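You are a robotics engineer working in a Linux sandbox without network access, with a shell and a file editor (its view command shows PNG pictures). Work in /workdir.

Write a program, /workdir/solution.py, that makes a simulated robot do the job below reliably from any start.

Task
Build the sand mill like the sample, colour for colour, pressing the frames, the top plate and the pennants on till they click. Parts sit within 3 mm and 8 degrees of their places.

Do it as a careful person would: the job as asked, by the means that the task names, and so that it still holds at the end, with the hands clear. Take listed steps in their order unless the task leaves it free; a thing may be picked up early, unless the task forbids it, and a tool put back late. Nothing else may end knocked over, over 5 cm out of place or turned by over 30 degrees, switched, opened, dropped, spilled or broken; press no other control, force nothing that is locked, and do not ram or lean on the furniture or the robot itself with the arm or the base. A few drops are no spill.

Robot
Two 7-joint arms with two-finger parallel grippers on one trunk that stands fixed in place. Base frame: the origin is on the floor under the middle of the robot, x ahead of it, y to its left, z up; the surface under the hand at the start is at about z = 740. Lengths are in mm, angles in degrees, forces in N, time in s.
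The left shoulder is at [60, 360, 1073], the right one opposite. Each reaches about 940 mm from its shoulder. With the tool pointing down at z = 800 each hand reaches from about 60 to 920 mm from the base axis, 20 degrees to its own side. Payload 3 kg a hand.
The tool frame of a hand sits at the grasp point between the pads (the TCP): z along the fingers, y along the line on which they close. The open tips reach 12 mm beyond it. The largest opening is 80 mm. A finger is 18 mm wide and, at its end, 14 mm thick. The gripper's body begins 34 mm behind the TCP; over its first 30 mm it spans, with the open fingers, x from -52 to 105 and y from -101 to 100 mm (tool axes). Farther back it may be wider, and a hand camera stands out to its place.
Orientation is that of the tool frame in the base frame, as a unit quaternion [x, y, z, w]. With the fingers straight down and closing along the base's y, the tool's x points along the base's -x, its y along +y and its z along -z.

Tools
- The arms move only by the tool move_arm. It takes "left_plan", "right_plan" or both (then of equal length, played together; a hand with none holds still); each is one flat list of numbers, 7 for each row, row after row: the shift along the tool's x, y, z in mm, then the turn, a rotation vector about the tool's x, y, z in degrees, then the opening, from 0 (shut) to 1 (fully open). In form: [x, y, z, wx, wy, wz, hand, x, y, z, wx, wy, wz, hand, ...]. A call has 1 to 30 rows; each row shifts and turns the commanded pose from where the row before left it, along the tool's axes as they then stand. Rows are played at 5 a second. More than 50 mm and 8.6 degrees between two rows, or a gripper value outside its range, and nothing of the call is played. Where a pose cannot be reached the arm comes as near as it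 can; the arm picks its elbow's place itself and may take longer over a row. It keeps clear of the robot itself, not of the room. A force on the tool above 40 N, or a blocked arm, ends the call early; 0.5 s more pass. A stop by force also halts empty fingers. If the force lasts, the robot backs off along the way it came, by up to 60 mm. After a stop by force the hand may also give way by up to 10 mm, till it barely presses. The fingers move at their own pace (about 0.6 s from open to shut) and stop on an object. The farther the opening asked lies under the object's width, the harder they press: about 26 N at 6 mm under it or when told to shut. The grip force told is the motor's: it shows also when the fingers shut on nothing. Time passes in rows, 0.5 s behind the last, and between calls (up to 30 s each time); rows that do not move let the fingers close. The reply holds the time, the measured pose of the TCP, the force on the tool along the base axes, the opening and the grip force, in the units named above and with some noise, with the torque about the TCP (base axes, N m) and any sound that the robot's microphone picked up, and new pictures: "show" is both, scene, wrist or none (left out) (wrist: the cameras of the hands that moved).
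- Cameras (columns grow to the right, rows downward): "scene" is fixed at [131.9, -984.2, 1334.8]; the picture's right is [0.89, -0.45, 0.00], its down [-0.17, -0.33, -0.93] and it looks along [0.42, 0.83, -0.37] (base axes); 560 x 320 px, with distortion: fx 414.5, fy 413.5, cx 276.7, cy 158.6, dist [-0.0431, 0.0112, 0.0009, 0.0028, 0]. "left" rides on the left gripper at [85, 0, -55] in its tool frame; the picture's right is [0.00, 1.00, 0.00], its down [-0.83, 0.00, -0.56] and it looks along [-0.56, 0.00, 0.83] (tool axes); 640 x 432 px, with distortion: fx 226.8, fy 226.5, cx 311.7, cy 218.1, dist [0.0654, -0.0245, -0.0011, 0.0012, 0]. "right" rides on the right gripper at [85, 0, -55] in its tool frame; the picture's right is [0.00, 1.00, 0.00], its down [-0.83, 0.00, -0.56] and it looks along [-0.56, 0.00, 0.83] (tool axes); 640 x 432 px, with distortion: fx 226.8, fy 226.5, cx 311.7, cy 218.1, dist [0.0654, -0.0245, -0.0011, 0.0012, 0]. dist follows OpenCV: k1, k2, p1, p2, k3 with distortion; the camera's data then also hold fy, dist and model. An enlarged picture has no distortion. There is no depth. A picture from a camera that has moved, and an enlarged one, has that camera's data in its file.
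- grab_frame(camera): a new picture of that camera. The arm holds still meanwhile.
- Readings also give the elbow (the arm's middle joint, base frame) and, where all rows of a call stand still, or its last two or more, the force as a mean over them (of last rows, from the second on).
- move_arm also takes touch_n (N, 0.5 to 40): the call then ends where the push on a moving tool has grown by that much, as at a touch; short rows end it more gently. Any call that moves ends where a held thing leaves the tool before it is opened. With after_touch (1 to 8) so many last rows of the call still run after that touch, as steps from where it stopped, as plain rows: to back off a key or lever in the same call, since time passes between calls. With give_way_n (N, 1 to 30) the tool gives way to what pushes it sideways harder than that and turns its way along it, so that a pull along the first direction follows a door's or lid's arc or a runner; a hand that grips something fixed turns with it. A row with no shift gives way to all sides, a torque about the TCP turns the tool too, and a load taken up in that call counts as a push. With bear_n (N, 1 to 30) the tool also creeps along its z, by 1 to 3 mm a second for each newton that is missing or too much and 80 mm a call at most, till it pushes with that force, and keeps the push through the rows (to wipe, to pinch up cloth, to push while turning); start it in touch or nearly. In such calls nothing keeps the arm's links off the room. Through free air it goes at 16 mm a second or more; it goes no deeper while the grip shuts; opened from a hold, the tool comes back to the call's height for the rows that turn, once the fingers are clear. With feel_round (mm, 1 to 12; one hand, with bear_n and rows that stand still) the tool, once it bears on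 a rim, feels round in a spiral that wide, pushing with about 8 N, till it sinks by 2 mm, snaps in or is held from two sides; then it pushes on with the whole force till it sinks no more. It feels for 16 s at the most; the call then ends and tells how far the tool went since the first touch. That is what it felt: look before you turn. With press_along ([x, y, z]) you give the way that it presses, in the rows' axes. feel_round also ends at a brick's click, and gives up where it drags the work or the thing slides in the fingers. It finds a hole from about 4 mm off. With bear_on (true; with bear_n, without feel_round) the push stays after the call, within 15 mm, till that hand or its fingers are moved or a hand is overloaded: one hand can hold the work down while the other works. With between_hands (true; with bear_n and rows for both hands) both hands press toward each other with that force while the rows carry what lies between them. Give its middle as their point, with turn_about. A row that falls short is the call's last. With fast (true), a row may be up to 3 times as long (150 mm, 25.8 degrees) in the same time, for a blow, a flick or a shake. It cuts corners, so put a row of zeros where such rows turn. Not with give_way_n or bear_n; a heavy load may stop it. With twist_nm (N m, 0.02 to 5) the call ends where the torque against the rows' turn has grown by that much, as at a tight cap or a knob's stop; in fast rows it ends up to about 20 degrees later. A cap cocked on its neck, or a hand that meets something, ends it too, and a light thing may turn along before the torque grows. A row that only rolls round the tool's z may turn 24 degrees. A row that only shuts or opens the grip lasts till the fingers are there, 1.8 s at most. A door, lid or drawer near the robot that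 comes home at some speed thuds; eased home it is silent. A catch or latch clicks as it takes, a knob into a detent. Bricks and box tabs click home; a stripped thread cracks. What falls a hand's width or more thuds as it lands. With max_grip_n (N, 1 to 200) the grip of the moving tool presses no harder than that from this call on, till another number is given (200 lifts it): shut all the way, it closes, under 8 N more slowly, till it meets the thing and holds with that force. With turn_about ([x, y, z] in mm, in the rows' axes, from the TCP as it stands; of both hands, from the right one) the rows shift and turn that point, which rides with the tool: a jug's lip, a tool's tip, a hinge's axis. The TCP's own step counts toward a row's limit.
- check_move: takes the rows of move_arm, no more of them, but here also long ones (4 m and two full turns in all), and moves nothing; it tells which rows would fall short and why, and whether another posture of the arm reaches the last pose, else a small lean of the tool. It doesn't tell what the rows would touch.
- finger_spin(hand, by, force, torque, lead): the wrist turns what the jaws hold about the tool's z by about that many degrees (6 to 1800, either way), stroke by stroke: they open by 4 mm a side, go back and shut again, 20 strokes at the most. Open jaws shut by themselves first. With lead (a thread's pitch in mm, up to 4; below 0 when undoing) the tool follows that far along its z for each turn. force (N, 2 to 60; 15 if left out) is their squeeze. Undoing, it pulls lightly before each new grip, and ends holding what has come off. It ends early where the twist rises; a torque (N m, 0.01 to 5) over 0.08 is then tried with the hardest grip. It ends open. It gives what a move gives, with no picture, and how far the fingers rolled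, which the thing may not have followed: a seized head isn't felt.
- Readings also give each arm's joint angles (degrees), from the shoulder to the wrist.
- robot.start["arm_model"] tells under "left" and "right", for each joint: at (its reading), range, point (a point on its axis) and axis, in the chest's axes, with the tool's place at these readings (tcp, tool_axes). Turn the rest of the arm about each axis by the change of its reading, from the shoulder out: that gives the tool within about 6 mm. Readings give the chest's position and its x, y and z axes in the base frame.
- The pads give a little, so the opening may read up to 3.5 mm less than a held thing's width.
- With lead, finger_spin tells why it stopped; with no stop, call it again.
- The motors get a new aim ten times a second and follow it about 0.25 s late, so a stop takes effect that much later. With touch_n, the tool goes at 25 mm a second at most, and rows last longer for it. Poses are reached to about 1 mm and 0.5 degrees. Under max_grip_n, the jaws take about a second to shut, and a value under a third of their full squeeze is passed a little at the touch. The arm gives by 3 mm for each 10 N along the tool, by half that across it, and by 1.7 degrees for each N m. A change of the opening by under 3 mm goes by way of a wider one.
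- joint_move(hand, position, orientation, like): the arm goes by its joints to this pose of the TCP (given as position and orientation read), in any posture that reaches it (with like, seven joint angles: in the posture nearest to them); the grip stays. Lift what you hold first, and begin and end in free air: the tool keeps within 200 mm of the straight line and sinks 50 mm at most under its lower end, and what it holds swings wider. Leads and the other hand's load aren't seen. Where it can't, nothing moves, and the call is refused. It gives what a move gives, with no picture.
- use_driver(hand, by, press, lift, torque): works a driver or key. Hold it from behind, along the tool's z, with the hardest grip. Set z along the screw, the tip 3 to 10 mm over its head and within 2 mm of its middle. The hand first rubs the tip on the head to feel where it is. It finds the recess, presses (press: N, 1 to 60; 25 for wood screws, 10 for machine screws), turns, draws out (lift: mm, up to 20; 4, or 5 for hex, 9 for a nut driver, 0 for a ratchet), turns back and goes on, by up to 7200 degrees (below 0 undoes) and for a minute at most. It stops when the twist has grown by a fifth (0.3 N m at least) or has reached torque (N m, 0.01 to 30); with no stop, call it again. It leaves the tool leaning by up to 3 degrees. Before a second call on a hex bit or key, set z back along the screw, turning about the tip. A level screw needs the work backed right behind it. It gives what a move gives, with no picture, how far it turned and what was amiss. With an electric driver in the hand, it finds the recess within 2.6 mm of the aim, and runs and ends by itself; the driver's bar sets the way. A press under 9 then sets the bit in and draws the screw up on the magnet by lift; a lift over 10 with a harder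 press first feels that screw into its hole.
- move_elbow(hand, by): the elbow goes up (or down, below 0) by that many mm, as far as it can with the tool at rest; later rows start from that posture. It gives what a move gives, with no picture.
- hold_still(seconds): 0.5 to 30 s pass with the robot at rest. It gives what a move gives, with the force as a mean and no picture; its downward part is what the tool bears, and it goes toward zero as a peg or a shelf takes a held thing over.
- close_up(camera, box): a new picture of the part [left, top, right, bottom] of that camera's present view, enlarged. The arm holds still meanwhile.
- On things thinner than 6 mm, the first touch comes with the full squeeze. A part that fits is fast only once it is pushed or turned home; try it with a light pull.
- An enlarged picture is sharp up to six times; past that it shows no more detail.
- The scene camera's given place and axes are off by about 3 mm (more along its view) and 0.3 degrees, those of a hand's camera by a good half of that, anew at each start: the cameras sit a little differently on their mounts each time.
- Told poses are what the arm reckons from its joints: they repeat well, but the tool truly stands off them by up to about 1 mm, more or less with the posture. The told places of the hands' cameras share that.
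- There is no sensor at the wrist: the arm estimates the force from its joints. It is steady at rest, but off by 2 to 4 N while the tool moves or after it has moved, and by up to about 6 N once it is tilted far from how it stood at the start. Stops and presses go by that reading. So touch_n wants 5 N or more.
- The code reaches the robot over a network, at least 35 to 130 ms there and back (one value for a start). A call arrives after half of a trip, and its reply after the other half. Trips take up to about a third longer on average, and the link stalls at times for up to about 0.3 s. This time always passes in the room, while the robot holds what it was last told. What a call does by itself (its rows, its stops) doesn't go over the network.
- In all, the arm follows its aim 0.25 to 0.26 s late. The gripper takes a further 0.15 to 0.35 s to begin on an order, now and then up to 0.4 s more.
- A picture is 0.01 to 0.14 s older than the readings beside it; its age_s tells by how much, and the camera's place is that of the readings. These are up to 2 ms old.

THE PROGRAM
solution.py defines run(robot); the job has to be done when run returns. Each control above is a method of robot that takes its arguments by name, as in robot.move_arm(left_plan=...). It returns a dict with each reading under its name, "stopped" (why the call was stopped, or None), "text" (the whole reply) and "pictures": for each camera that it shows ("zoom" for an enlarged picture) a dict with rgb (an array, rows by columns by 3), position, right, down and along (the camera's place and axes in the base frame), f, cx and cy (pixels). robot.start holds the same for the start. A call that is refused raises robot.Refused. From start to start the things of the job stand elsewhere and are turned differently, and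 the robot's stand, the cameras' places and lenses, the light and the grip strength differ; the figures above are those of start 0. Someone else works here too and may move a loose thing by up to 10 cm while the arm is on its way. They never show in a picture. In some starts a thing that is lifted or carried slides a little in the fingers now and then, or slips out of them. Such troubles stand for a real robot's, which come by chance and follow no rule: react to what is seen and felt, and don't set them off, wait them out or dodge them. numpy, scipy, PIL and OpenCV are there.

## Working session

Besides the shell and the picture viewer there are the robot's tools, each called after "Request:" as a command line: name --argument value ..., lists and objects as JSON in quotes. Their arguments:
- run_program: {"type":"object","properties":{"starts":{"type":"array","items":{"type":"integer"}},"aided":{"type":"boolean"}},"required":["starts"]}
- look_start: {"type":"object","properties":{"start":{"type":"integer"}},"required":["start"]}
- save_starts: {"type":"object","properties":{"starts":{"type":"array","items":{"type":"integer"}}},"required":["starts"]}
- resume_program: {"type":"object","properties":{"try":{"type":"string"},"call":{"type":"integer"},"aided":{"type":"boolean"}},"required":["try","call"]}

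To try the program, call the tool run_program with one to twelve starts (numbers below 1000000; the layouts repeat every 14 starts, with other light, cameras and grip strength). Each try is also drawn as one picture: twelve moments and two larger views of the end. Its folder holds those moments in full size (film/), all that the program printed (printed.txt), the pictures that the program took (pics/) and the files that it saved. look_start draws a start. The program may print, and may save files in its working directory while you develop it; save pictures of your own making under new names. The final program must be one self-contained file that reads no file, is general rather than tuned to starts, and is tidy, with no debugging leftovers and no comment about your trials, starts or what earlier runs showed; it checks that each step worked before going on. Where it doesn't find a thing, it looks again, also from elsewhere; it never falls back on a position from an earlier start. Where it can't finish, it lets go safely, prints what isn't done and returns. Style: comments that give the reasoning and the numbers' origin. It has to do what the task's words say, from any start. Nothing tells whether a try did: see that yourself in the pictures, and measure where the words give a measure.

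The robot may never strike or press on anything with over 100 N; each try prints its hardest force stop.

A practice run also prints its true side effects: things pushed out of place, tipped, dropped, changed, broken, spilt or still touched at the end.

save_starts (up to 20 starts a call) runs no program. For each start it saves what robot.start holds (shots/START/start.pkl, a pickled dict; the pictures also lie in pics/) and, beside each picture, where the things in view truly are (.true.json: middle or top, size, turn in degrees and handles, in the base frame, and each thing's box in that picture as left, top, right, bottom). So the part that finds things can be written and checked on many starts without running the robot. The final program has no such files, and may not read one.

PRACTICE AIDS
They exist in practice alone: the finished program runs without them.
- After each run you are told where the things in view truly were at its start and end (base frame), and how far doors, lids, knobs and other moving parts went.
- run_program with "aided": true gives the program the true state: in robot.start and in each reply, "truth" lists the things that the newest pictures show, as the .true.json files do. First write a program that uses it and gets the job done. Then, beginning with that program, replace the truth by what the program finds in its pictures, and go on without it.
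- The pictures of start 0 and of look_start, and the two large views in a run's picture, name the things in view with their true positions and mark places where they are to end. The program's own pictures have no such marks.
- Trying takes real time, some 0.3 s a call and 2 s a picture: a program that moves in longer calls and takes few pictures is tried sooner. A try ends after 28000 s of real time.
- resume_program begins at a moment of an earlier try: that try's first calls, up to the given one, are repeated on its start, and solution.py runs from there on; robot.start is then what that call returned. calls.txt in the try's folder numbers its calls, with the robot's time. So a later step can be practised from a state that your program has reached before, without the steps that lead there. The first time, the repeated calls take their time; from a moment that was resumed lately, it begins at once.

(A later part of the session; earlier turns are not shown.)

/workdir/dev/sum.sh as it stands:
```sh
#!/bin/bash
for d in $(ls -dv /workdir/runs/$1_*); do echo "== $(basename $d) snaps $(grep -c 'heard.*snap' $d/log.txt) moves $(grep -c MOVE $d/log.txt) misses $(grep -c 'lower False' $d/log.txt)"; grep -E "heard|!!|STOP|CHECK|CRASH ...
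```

Request:
run_program --starts '[54,56,57,58,59,60,61,62,63,64,65,66]' --aided true

```text
start 54: the program ran to its end; ended at 803 s after 611 calls; force stops 0; side effects: none; picture: runs/033_start54/film.png
truly, at the start (base frame, mm): white catch pan middle [599.0, 62.0, 760.0], turned 13.0 degrees; purple pail middle [601.0, -69.0, 766.0], turned -3.0 degrees; yellow mill wheel middle [717.0, 308.0, 770.0], turned -90.0 degrees; pink mill wheel middle [611.0, 319.0, 770.0], turned -114.0 degrees; orange mill wheel middle [717.0, 208.0, 770.0], turned -90.0 degrees; yellow hopper middle [690.0, -152.0, 773.0], turned -90.0 degrees; green sieve middle [670.0, -79.0, 760.0], turned -3.0 degrees; blue frame middle [802.0, 156.0, 781.0], turned 72.0 degrees; red frame middle [861.0, 58.0, 778.0], turned 107.0 degrees; green frame middle [809.0, 333.0, 781.0], turned 79.0 degrees; white top plate middle [629.0, 201.0, 761.0], turned -6.0 degrees; red pennant middle [698.0, -16.0, 782.0], turned 167.0 degrees; red pennant middle [617.0, -228.0, 763.0], turned 140.0 degrees; sample mill middle [793.0, -111.0, 878.0], turned -90.0 degrees; paddle wheel axle middle [675.0, -309.0, 770.0], turned -90.0 degrees; teal mill foot middle [715.0, 79.0, 767.0], turned -90.0 degrees
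truly, at the end (base frame, mm): white catch pan middle [717.0, 101.0, 765.0], turned -90.0 degrees; purple pail middle [716.0, 37.0, 771.0], turned -4.0 degrees; yellow mill wheel middle [715.0, 100.0, 805.0], turned -90.0 degrees; pink mill wheel middle [716.0, 101.0, 857.0], turned -90.0 degrees; orange mill wheel middle [716.0, 100.0, 909.0], turned -90.0 degrees; yellow hopper middle [716.0, 100.0, 952.0], turned -90.0 degrees; green sieve middle [717.0, 100.0, 974.0], turned -1.0 degrees; blue frame middle [716.0, 101.0, 805.0], turned 90.0 degrees; red frame middle [716.0, 101.0, 857.0], turned 90.0 degrees; green frame middle [716.0, 101.0, 909.0], turned 90.0 degrees; white top plate middle [716.0, 101.0, 941.0], turned -90.0 degrees; red pennant middle [716.0, 50.0, 973.0], turned -91.0 degrees; red pennant middle [716.0, 138.0, 973.0], turned -90.0 degrees

start 56: the program ran to its end; ended at 896 s after 662 calls; force stops 0; side effects: none; picture: runs/033_start56/film.png
truly, at the start (base frame, mm): white catch pan middle [632.0, 7.0, 758.0], turned 154.0 degrees; purple pail middle [623.0, -82.0, 759.0], turned -141.0 degrees; yellow mill wheel middle [767.0, 258.0, 770.0], turned -90.0 degrees; pink mill wheel middle [678.0, 269.0, 770.0], turned 143.0 degrees; orange mill wheel middle [767.0, 158.0, 770.0], turned -90.0 degrees; yellow hopper middle [740.0, -202.0, 773.0], turned -90.0 degrees; green sieve middle [711.0, -124.0, 760.0], turned -159.0 degrees; blue frame middle [865.0, 148.0, 781.0], turned 100.0 degrees; red frame middle [885.0, 27.0, 781.0], turned 32.0 degrees; green frame middle [911.0, 252.0, 777.0], turned 93.0 degrees; white top plate middle [680.0, 115.0, 761.0], turned -90.0 degrees; red pennant middle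 [618.0, -135.0, 770.0], turned 87.0 degrees; red pennant middle [650.0, -227.0, 782.0], turned -50.0 degrees; paddle wheel axle middle [725.0, -359.0, 770.0], turned -90.0 degrees; sample mill middle [843.0, -161.0, 878.0], turned -90.0 degrees; steel weight middle [695.0, -468.0, 757.0], turned -86.0 degrees
truly, at the end (base frame, mm): white catch pan middle [766.0, 50.0, 765.0], turned -89.0 degrees; purple pail middle [766.0, -14.0, 771.0], turned -58.0 degrees; yellow mill wheel middle [765.0, 49.0, 805.0], turned -90.0 degrees; pink mill wheel middle [765.0, 49.0, 857.0], turned 90.0 degrees; orange mill wheel middle [765.0, 50.0, 909.0], turned 90.0 degrees; yellow hopper middle [766.0, 49.0, 952.0], turned -75.0 degrees; green sieve middle [765.0, 49.0, 974.0], turned -137.0 degrees; blue frame middle [765.0, 50.0, 805.0], turned 90.0 degrees; red frame middle [765.0, 50.0, 857.0], turned 90.0 degrees; green frame middle [765.0, 50.0, 909.0], turned 90.0 degrees; white top plate middle [765.0, 50.0, 941.0], turned 90.0 degrees; red pennant middle [765.0, -1.0, 973.0], turned -90.0 degrees; red pennant middle [765.0, 87.0, 973.0], turned -92.0 degrees

start 57: the program ran to its end; ended at 725 s after 578 calls; force stops 0; side effects: none; picture: runs/033_start57/film.png
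truly, at the start (base frame, mm): white catch pan middle [580.0, -147.0, 757.0], turned -99.0 degrees; purple pail middle [648.0, -171.0, 766.0], turned 89.0 degrees; yellow mill wheel middle [717.0, 108.0, 770.0], turned -90.0 degrees; pink mill wheel middle [601.0, 127.0, 770.0], turned 113.0 degrees; orange mill wheel middle [717.0, 8.0, 770.0], turned -90.0 degrees; yellow hopper middle [654.0, -354.0, 772.0], turned -88.0 degrees; green sieve middle [682.0, -257.0, 760.0], turned -90.0 degrees; blue frame middle [843.0, 17.0, 781.0], turned -64.0 degrees; red frame middle [814.0, -153.0, 781.0], turned 103.0 degrees; green frame middle [834.0, 134.0, 781.0], turned -129.0 degrees; white top plate middle [621.0, 16.0, 761.0], turned 31.0 degrees; red pennant middle [589.0, -264.0, 782.0], turned -151.0 degrees; red pennant middle [571.0, -364.0, 770.0], turned 157.0 degrees; sample mill middle [793.0, -311.0, 878.0], turned -90.0 degrees; teal mill foot middle [715.0, -121.0, 767.0], turned -90.0 degrees; mill work board middle [718.0, -120.0, 751.0], turned -90.0 degrees
truly, at the end (base frame, mm): white catch pan middle [716.0, -101.0, 765.0], turned -90.0 degrees; purple pail middle [716.0, -164.0, 771.0], turned 101.0 degrees; yellow mill wheel middle [715.0, -101.0, 805.0], turned -90.0 degrees; pink mill wheel middle [716.0, -101.0, 857.0], turned 90.0 degrees; orange mill wheel middle [715.0, -101.0, 909.0], turned 90.0 degrees; yellow hopper middle [715.0, -101.0, 952.0], turned -88.0 degrees; green sieve middle [715.0, -101.0, 974.0], turned -90.0 degrees; blue frame middle [715.0, -100.0, 805.0], turned -90.0 degrees; red frame middle [715.0, -100.0, 857.0], turned 90.0 degrees; green frame middle [715.0, -100.0, 909.0], turned -90.0 degrees; white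 top plate middle [715.0, -100.0, 941.0], turned 90.0 degrees; red pennant middle [715.0, -151.0, 973.0], turned -89.0 degrees; red pennant middle [715.0, -63.0, 973.0], turned -89.0 degrees

start 58: the program ran to its end; ended at 827 s after 636 calls; force stops 0; side effects: none; picture: runs/033_start58/film.png
truly, at the start (base frame, mm): white catch pan middle [598.0, -43.0, 760.0], turned 38.0 degrees; purple pail middle [566.0, -142.0, 754.0], turned 21.0 degrees; yellow mill wheel middle [717.0, 208.0, 770.0], turned -90.0 degrees; pink mill wheel middle [634.0, 185.0, 770.0], turned -90.0 degrees; orange mill wheel middle [717.0, 108.0, 770.0], turned -90.0 degrees; yellow hopper middle [690.0, -252.0, 773.0], turned -90.0 degrees; green sieve middle [682.0, -157.0, 760.0], turned -90.0 degrees; blue frame middle [844.0, 108.0, 781.0], turned -150.0 degrees; red frame middle [812.0, 0.0, 781.0], turned -90.0 degrees; green frame middle [790.0, 221.0, 781.0], turned -30.0 degrees; white top plate middle [630.0, 65.0, 761.0], turned -90.0 degrees; red pennant middle [834.0, -83.0, 782.0], turned -16.0 degrees; red pennant middle [620.0, -255.0, 782.0], turned -90.0 degrees; sample mill middle [793.0, -211.0, 878.0], turned -90.0 degrees; paddle wheel axle middle [675.0, -409.0, 770.0], turned -90.0 degrees; teal mill foot middle [715.0, -21.0, 767.0], turned -90.0 degrees
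truly, at the end (base frame, mm): white catch pan middle [715.0, 1.0, 765.0], turned 90.0 degrees; purple pail middle [715.0, -63.0, 771.0], turned 21.0 degrees; yellow mill wheel middle [715.0, 0.0, 805.0], turned -90.0 degrees; pink mill wheel middle [715.0, 0.0, 857.0], turned -90.0 degrees; orange mill wheel middle [715.0, -1.0, 909.0], turned 90.0 degrees; yellow hopper middle [715.0, 0.0, 952.0], turned -60.0 degrees; green sieve middle [715.0, 0.0, 974.0], turned -75.0 degrees; blue frame middle [715.0, 0.0, 805.0], turned 90.0 degrees; red frame middle [715.0, 0.0, 857.0], turned -90.0 degrees; green frame middle [715.0, 0.0, 909.0], turned -90.0 degrees; white top plate middle [715.0, 0.0, 941.0], turned -90.0 degrees; red pennant middle [715.0, -51.0, 973.0], turned -91.0 degrees; red pennant middle [715.0, 37.0, 973.0], turned -91.0 degrees

start 59: the program ran to its end; ended at 887 s after 670 calls; force stops 0; side effects: none; picture: runs/033_start59/film.png
truly, at the start (base frame, mm): white catch pan middle [585.0, -133.0, 759.0], turned -122.0 degrees; purple pail middle [571.0, 66.0, 754.0], turned -19.0 degrees; yellow mill wheel middle [717.0, 208.0, 770.0], turned -90.0 degrees; pink mill wheel middle [617.0, 243.0, 770.0], turned -45.0 degrees; orange mill wheel middle [717.0, 108.0, 770.0], turned -90.0 degrees; yellow hopper middle [690.0, -252.0, 773.0], turned -90.0 degrees; green sieve middle [701.0, -126.0, 760.0], turned 0.0 degrees; blue frame middle [834.0, 115.0, 781.0], turned -145.0 degrees; red frame middle [861.0, -10.0, 777.0], turned 82.0 degrees; green frame middle [837.0, 226.0, 781.0], turned -75.0 degrees; white top plate middle [630.0, 65.0, 761.0], turned -90.0 degrees; red pennant middle [796.0, -106.0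, 782.0], turned 62.0 degrees; red pennant middle [607.0, -249.0, 782.0], turned 9.0 degrees; sample mill middle [793.0, -211.0, 878.0], turned -90.0 degrees; paddle wheel axle middle [675.0, -409.0, 770.0], turned -90.0 degrees; teal mill foot middle [715.0, -21.0, 767.0], turned -90.0 degrees
truly, at the end (base frame, mm): white catch pan middle [715.0, 1.0, 765.0], turned -90.0 degrees; purple pail middle [714.0, -64.0, 771.0], turned -50.0 degrees; yellow mill wheel middle [715.0, 0.0, 805.0], turned -90.0 degrees; pink mill wheel middle [715.0, -1.0, 857.0], turned -90.0 degrees; orange mill wheel middle [715.0, 0.0, 909.0], turned -90.0 degrees; yellow hopper middle [715.0, 0.0, 952.0], turned -89.0 degrees; green sieve middle [715.0, 1.0, 974.0], turned 105.0 degrees; blue frame middle [715.0, 0.0, 805.0], turned 90.0 degrees; red frame middle [715.0, 0.0, 857.0], turned 90.0 degrees; green frame middle [715.0, 0.0, 909.0], turned -90.0 degrees; white top plate middle [715.0, 0.0, 941.0], turned -90.0 degrees; red pennant middle [844.0, -113.0, 752.0], turned 89.0 degrees; red pennant middle [715.0, 37.0, 973.0], turned -90.0 degrees

start 60: the program ran to its end; ended at 686 s after 571 calls; force stops 0; side effects: none; picture: runs/033_start60/film.png
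truly, at the start (base frame, mm): white catch pan middle [600.0, -166.0, 760.0], turned -45.0 degrees; purple pail middle [502.0, -117.0, 754.0], turned -54.0 degrees; yellow mill wheel middle [502.0, 88.0, 770.0], turned -45.0 degrees; pink mill wheel middle [374.0, -9.0, 758.0], turned -56.0 degrees; orange mill wheel middle [572.0, 18.0, 770.0], turned -45.0 degrees; yellow hopper middle [807.0, -256.0, 773.0], turned -45.0 degrees; green sieve middle [745.0, -190.0, 760.0], turned 140.0 degrees; blue frame middle [637.0, 84.0, 776.0], turned 131.0 degrees; red frame middle [774.0, -9.0, 781.0], turned 143.0 degrees; green frame middle [548.0, 167.0, 781.0], turned -72.0 degrees; white top plate middle [541.0, -75.0, 761.0], turned -45.0 degrees; red pennant middle [750.0, -327.0, 782.0], turned 135.0 degrees; red pennant middle [679.0, -220.0, 782.0], turned -39.0 degrees; teal mill foot middle [662.0, -75.0, 767.0], turned -45.0 degrees; mill work board middle [663.0, -73.0, 751.0], turned -45.0 degrees; sample mill middle [852.0, -155.0, 878.0], turned -45.0 degrees
truly, at the end (base frame, mm): white catch pan middle [647.0, -60.0, 765.0], turned -45.0 degrees; purple pail middle [693.0, -105.0, 771.0], turned -9.0 degrees; yellow mill wheel middle [647.0, -60.0, 805.0], turned -45.0 degrees; pink mill wheel middle [647.0, -60.0, 857.0], turned -45.0 degrees; orange mill wheel middle [647.0, -60.0, 909.0], turned -45.0 degrees; yellow hopper middle [647.0, -61.0, 952.0], turned -45.0 degrees; green sieve middle [647.0, -61.0, 974.0], turned -160.0 degrees; blue frame middle [647.0, -60.0, 805.0], turned -45.0 degrees; red frame middle [647.0, -60.0, 857.0], turned 135.0 degrees; green frame middle [647.0, -60.0, 909.0], turned -45.0 degrees; white top plate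 middle [647.0, -60.0, 941.0], turned -45.0 degrees; red pennant middle [621.0, -34.0, 973.0], turned -45.0 degrees; red pennant middle [683.0, -96.0, 973.0], turned -46.0 degrees

start 61: the program ran to its end; ended at 759 s after 583 calls; force stops 0; side effects: none; picture: runs/033_start61/film.png
truly, at the start (base frame, mm): white catch pan middle [630.0, -95.0, 760.0], turned -2.0 degrees; purple pail middle [874.0, -138.0, 754.0], turned -46.0 degrees; yellow mill wheel middle [717.0, 158.0, 770.0], turned -90.0 degrees; pink mill wheel middle [639.0, 191.0, 770.0], turned -92.0 degrees; orange mill wheel middle [717.0, 58.0, 770.0], turned -90.0 degrees; yellow hopper middle [690.0, -302.0, 773.0], turned -90.0 degrees; green sieve middle [682.0, -207.0, 760.0], turned -90.0 degrees; blue frame middle [854.0, 72.0, 779.0], turned 168.0 degrees; red frame middle [794.0, -99.0, 781.0], turned -93.0 degrees; green frame middle [789.0, 152.0, 781.0], turned 92.0 degrees; white top plate middle [630.0, 15.0, 761.0], turned -90.0 degrees; red pennant middle [575.0, -92.0, 770.0], turned -61.0 degrees; red pennant middle [605.0, -331.0, 782.0], turned 141.0 degrees; sample mill middle [793.0, -261.0, 878.0], turned -90.0 degrees; paddle wheel axle middle [675.0, -459.0, 770.0], turned -90.0 degrees; teal mill foot middle [715.0, -71.0, 767.0], turned -90.0 degrees
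truly, at the end (base frame, mm): white catch pan middle [716.0, -50.0, 765.0], turned 90.0 degrees; purple pail middle [716.0, -114.0, 771.0], turned -26.0 degrees; yellow mill wheel middle [716.0, -50.0, 805.0], turned -90.0 degrees; pink mill wheel middle [716.0, -50.0, 857.0], turned -90.0 degrees; orange mill wheel middle [716.0, -49.0, 909.0], turned -90.0 degrees; yellow hopper middle [716.0, -50.0, 952.0], turned -90.0 degrees; green sieve middle [717.0, -50.0, 974.0], turned -74.0 degrees; blue frame middle [716.0, -50.0, 805.0], turned 90.0 degrees; red frame middle [716.0, -50.0, 857.0], turned -90.0 degrees; green frame middle [716.0, -50.0, 909.0], turned 90.0 degrees; white top plate middle [716.0, -50.0, 941.0], turned -90.0 degrees; red pennant middle [716.0, -101.0, 973.0], turned -90.0 degrees; red pennant middle [716.0, -13.0, 973.0], turned -90.0 degrees

start 62: the program ran to its end; ended at 711 s after 572 calls; force stops 0; side effects: none; picture: runs/033_start62/film.png
truly, at the start (base frame, mm): white catch pan middle [630.0, 5.0, 760.0], turned -2.0 degrees; purple pail middle [594.0, -108.0, 766.0], turned -54.0 degrees; yellow mill wheel middle [717.0, 258.0, 770.0], turned -90.0 degrees; pink mill wheel middle [622.0, 261.0, 770.0], turned 5.0 degrees; orange mill wheel middle [757.0, 160.0, 770.0], turned 60.0 degrees; yellow hopper middle [690.0, -202.0, 773.0], turned -90.0 degrees; green sieve middle [689.0, -114.0, 760.0], turned -170.0 degrees; blue frame middle [839.0, 158.0, 781.0], turned -100.0 degrees; red frame middle [858.0, 44.0, 778.0], turned -66.0 degrees; green frame middle [859.0, 279.0, 778.0], turned 180.0 degrees; white top plate middle [630.0, 115.0, 761.0], turned -90.0 degrees; red pennant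 middle [579.0, 121.0, 770.0], turned 108.0 degrees; red pennant middle [783.0, -38.0, 782.0], turned 126.0 degrees; sample mill middle [793.0, -161.0, 878.0], turned -90.0 degrees; paddle wheel axle middle [675.0, -359.0, 770.0], turned -90.0 degrees; teal mill foot middle [715.0, 29.0, 767.0], turned -90.0 degrees
truly, at the end (base frame, mm): white catch pan middle [714.0, 49.0, 765.0], turned -90.0 degrees; purple pail middle [715.0, -15.0, 771.0], turned -54.0 degrees; yellow mill wheel middle [714.0, 49.0, 805.0], turned -90.0 degrees; pink mill wheel middle [715.0, 49.0, 857.0], turned 90.0 degrees; orange mill wheel middle [715.0, 49.0, 909.0], turned 89.0 degrees; yellow hopper middle [714.0, 50.0, 952.0], turned -89.0 degrees; green sieve middle [714.0, 49.0, 974.0], turned -125.0 degrees; blue frame middle [715.0, 49.0, 805.0], turned -90.0 degrees; red frame middle [715.0, 49.0, 857.0], turned -90.0 degrees; green frame middle [715.0, 49.0, 909.0], turned 90.0 degrees; white top plate middle [715.0, 49.0, 941.0], turned -90.0 degrees; red pennant middle [714.0, -2.0, 973.0], turned -91.0 degrees; red pennant middle [715.0, 86.0, 973.0], turned -91.0 degrees

start 63: the program ran to its end; ended at 1003 s after 656 calls; force stops 0; side effects: none; picture: runs/033_start63/film.png
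truly, at the start (base frame, mm): white catch pan middle [736.0, -342.0, 756.0], turned 56.0 degrees; purple pail middle [717.0, 98.0, 754.0], turned 42.0 degrees; yellow mill wheel middle [471.0, 109.0, 770.0], turned 32.0 degrees; pink mill wheel middle [459.0, 14.0, 770.0], turned -45.0 degrees; orange mill wheel middle [522.0, 71.0, 770.0], turned -138.0 degrees; yellow hopper middle [807.0, -256.0, 773.0], turned -45.0 degrees; green sieve middle [735.0, -195.0, 760.0], turned -45.0 degrees; blue frame middle [627.0, 49.0, 781.0], turned -117.0 degrees; red frame middle [740.0, -16.0, 781.0], turned -126.0 degrees; green frame middle [567.0, 185.0, 781.0], turned -176.0 degrees; white top plate middle [527.0, -35.0, 761.0], turned -138.0 degrees; red pennant middle [604.0, -211.0, 770.0], turned 139.0 degrees; red pennant middle [785.0, -61.0, 782.0], turned -92.0 degrees; teal mill foot middle [662.0, -75.0, 767.0], turned -45.0 degrees; mill work board middle [663.0, -73.0, 751.0], turned -45.0 degrees; sample mill middle [852.0, -155.0, 878.0], turned -45.0 degrees
truly, at the end (base frame, mm): white catch pan middle [735.0, -343.0, 756.0], turned 55.0 degrees; purple pail middle [692.0, -105.0, 771.0], turned 100.0 degrees; yellow mill wheel middle [647.0, -59.0, 805.0], turned -44.0 degrees; pink mill wheel middle [647.0, -60.0, 857.0], turned -44.0 degrees; orange mill wheel middle [647.0, -59.0, 909.0], turned 136.0 degrees; yellow hopper middle [647.0, -60.0, 952.0], turned -47.0 degrees; green sieve middle [647.0, -60.0, 974.0], turned -45.0 degrees; blue frame middle [647.0, -60.0, 805.0], turned 136.0 degrees; red frame middle [647.0, -60.0, 857.0], turned -44.0 degrees; green frame middle [647.0, -60.0, 909.0], turned 136.0 degrees; white top plate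 middle [647.0, -60.0, 941.0], turned -44.0 degrees; red pennant middle [683.0, -96.0, 973.0], turned -45.0 degrees; red pennant middle [620.0, -34.0, 973.0], turned -43.0 degrees

start 64: the program ran to its end; ended at 829 s after 617 calls; force stops 0; side effects: none; picture: runs/033_start64/film.png
truly, at the start (base frame, mm): white catch pan middle [586.0, 50.0, 759.0], turned 1.0 degrees; purple pail middle [559.0, 11.0, 755.0], turned -100.0 degrees; yellow mill wheel middle [717.0, 308.0, 770.0], turned -90.0 degrees; pink mill wheel middle [642.0, 318.0, 770.0], turned -38.0 degrees; orange mill wheel middle [692.0, 197.0, 770.0], turned -80.0 degrees; yellow hopper middle [710.0, -178.0, 772.0], turned -82.0 degrees; green sieve middle [805.0, 103.0, 760.0], turned 2.0 degrees; blue frame middle [829.0, 7.0, 781.0], turned -5.0 degrees; red frame middle [794.0, 215.0, 781.0], turned 71.0 degrees; green frame middle [817.0, 318.0, 781.0], turned 91.0 degrees; white top plate middle [630.0, 165.0, 761.0], turned -90.0 degrees; red pennant middle [566.0, 146.0, 770.0], turned -28.0 degrees; red pennant middle [587.0, -143.0, 770.0], turned -36.0 degrees; sample mill middle [793.0, -111.0, 878.0], turned -90.0 degrees; teal mill foot middle [715.0, 79.0, 767.0], turned -90.0 degrees; mill work board middle [718.0, 80.0, 751.0], turned -90.0 degrees
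truly, at the end (base frame, mm): white catch pan middle [714.0, 99.0, 765.0], turned -90.0 degrees; purple pail middle [715.0, 36.0, 771.0], turned 29.0 degrees; yellow mill wheel middle [714.0, 98.0, 805.0], turned -90.0 degrees; pink mill wheel middle [715.0, 100.0, 857.0], turned -90.0 degrees; orange mill wheel middle [715.0, 99.0, 909.0], turned -90.0 degrees; yellow hopper middle [715.0, 99.0, 952.0], turned -79.0 degrees; green sieve middle [716.0, 98.0, 974.0], turned 92.0 degrees; blue frame middle [715.0, 99.0, 805.0], turned 90.0 degrees; red frame middle [715.0, 99.0, 857.0], turned 90.0 degrees; green frame middle [715.0, 99.0, 909.0], turned 90.0 degrees; white top plate middle [715.0, 99.0, 941.0], turned -90.0 degrees; red pennant middle [715.0, 49.0, 973.0], turned -89.0 degrees; red pennant middle [715.0, 137.0, 973.0], turned -89.0 degrees

start 65: the program ran to its end; ended at 787 s after 659 calls; force stops 0; side effects: none; picture: runs/033_start65/film.png
truly, at the start (base frame, mm): white catch pan middle [630.0, -145.0, 760.0], turned -2.0 degrees; purple pail middle [595.0, -222.0, 766.0], turned 47.0 degrees; yellow mill wheel middle [717.0, 108.0, 770.0], turned -90.0 degrees; pink mill wheel middle [625.0, 148.0, 770.0], turned 11.0 degrees; orange mill wheel middle [717.0, 8.0, 770.0], turned -90.0 degrees; yellow hopper middle [642.0, -294.0, 772.0], turned 5.0 degrees; green sieve middle [704.0, -267.0, 760.0], turned 36.0 degrees; blue frame middle [843.0, 3.0, 781.0], turned 107.0 degrees; red frame middle [865.0, -143.0, 776.0], turned -88.0 degrees; green frame middle [805.0, 108.0, 781.0], turned -87.0 degrees; white top plate middle [630.0, -35.0, 761.0], turned -90.0 degrees; red pennant middle [782.0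, -198.0, 782.0], turned -17.0 degrees; red pennant middle [595.0, -377.0, 782.0], turned 152.0 degrees; sample mill middle [793.0, -311.0, 878.0], turned -90.0 degrees; paddle wheel axle middle [675.0, -509.0, 770.0], turned -90.0 degrees; teal mill foot middle [715.0, -121.0, 767.0], turned -90.0 degrees
truly, at the end (base frame, mm): white catch pan middle [716.0, -100.0, 765.0], turned 90.0 degrees; purple pail middle [715.0, -164.0, 771.0], turned 48.0 degrees; yellow mill wheel middle [715.0, -99.0, 805.0], turned -91.0 degrees; pink mill wheel middle [716.0, -99.0, 857.0], turned -90.0 degrees; orange mill wheel middle [715.0, -100.0, 909.0], turned -91.0 degrees; yellow hopper middle [716.0, -100.0, 952.0], turned 7.0 degrees; green sieve middle [715.0, -101.0, 974.0], turned 111.0 degrees; blue frame middle [715.0, -100.0, 805.0], turned 90.0 degrees; red frame middle [715.0, -100.0, 857.0], turned -90.0 degrees; green frame middle [715.0, -100.0, 909.0], turned -90.0 degrees; white top plate middle [715.0, -100.0, 941.0], turned -90.0 degrees; red pennant middle [715.0, -151.0, 973.0], turned -91.0 degrees; red pennant middle [715.0, -63.0, 973.0], turned -91.0 degrees

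start 66: the program ran to its end; ended at 722 s after 591 calls; force stops 0; side effects: none; picture: runs/033_start66/film.png
truly, at the start (base frame, mm): white catch pan middle [630.0, 5.0, 760.0], turned -2.0 degrees; purple pail middle [572.0, -86.0, 754.0], turned 22.0 degrees; yellow mill wheel middle [690.0, 294.0, 769.0], turned 82.0 degrees; pink mill wheel middle [634.0, 235.0, 770.0], turned -90.0 degrees; orange mill wheel middle [717.0, 158.0, 770.0], turned -90.0 degrees; yellow hopper middle [690.0, -202.0, 773.0], turned -90.0 degrees; green sieve middle [689.0, -113.0, 760.0], turned -150.0 degrees; blue frame middle [817.0, 122.0, 781.0], turned -59.0 degrees; red frame middle [823.0, 4.0, 781.0], turned -2.0 degrees; green frame middle [854.0, 299.0, 777.0], turned 15.0 degrees; white top plate middle [630.0, 115.0, 761.0], turned -90.0 degrees; red pennant middle [562.0, -30.0, 770.0], turned -76.0 degrees; red pennant middle [783.0, -53.0, 782.0], turned 143.0 degrees; sample mill middle [793.0, -161.0, 878.0], turned -90.0 degrees; paddle wheel axle middle [675.0, -359.0, 770.0], turned -90.0 degrees; steel weight middle [645.0, -468.0, 757.0], turned -86.0 degrees
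truly, at the end (base frame, mm): white catch pan middle [716.0, 49.0, 765.0], turned -90.0 degrees; purple pail middle [716.0, -15.0, 771.0], turned 22.0 degrees; yellow mill wheel middle [716.0, 50.0, 805.0], turned 90.0 degrees; pink mill wheel middle [715.0, 49.0, 857.0], turned -90.0 degrees; orange mill wheel middle [716.0, 50.0, 909.0], turned -90.0 degrees; yellow hopper middle [715.0, 50.0, 952.0], turned -90.0 degrees; green sieve middle [715.0, 49.0, 974.0], turned -106.0 degrees; blue frame middle [715.0, 50.0, 805.0], turned -90.0 degrees; red frame middle [715.0, 50.0, 857.0], turned 90.0 degrees; green frame middle [715.0, 50.0, 909.0], turned -90.0 degrees; white top plate middle [715.0, 50.0, 941.0], turned -90.0 degrees; red pennant middle [715.0, -1.0, 973.0], turned -91.0 degrees; red pennant middle [715.0, 87.0, 973.0], turned -90.0 degrees
```

```bash
cd /workdir; dev/sum.sh 033 | cut -c1-130
```

```text
== 033_start54 snaps 6 moves 16 misses 0
[802s c611 p111] !! The sand mill is built.
== 033_start56 snaps 6 moves 17 misses 2
[268s c161 p51] STOP left stopped in row 8 (left hand): the held thing left the tool; the commanded pose is now the measured one [
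[268s c161 p51] !! blue frame: stopped in row 8 (left hand): the held thing left the tool; the commanded pose is now the measured 
[896s c662 p123] !! The sand mill is built.
== 033_start57 snaps 6 moves 14 misses 2
[725s c578 p107] !! The sand mill is built.
== 033_start58 snaps 6 moves 17 misses 0
[518s c379 p79] STOP left stopped in row 8 (left hand): the held thing left the tool; the commanded pose is now the measured one [
[518s c379 p79] !! orange wheel: stopped in row 8 (left hand): the held thing left the tool; the commanded pose is now the measure
[827s c636 p119] !! The sand mill is built.
== 033_start59 snaps 5 moves 17 misses 0
[88s c42 p32] !! white pan: it has moved
[252s c155 p51] !! blue frame: the fingers missed it
[302s c184 p60] STOP left stopped in row 4 (left hand): the held thing left the tool; the commanded pose is now the measured one [
[302s c184 p60] !! blue frame: stopped in row 4 (left hand): the held thing left the tool; the commanded pose is now the measured 
[754s c572 p120] !! red pennant: no grasp is within reach
[771s c584 p126] !! red pennant: no grasp is within reach
[788s c596 p132] !! red pennant: no grasp is within reach
[804s c608 p138] !! red pennant: no grasp is within reach
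[887s c670 p152] !! Not done: the red pennant is not in its place
== 033_start60 snaps 6 moves 14 misses 2
[686s c571 p105] !! The sand mill is built.
== 033_start61 snaps 6 moves 15 misses 0
[759s c583 p107] !! The sand mill is built.
== 033_start62 snaps 6 moves 15 misses 0
[711s c572 p107] !! The sand mill is built.
== 033_start63 snaps 6 moves 18 misses 0
[68s c38 p32] !! white pan: no grasp is within reach
[96s c47 p35] !! white pan: no grasp is within reach
[115s c56 p38] !! white pan: no grasp is within reach
[134s c66 p42] !! white pan: no grasp is within reach
[327s c167 p63] !! blue frame: it has moved
[381s c186 p69] !! blue frame: it has moved
[1003s c656 p147] !! Not done: the white pan is not in its place
== 033_start64 snaps 6 moves 16 misses 0
[829s c617 p113] !! The sand mill is built.
== 033_start65 snaps 6 moves 15 misses 6
[787s c659 p120] !! The sand mill is built.
== 033_start66 snaps 6 moves 15 misses 2
[402s c321 p70] !! orange wheel: it has moved
[722s c591 p113] !! The sand mill is built.
```

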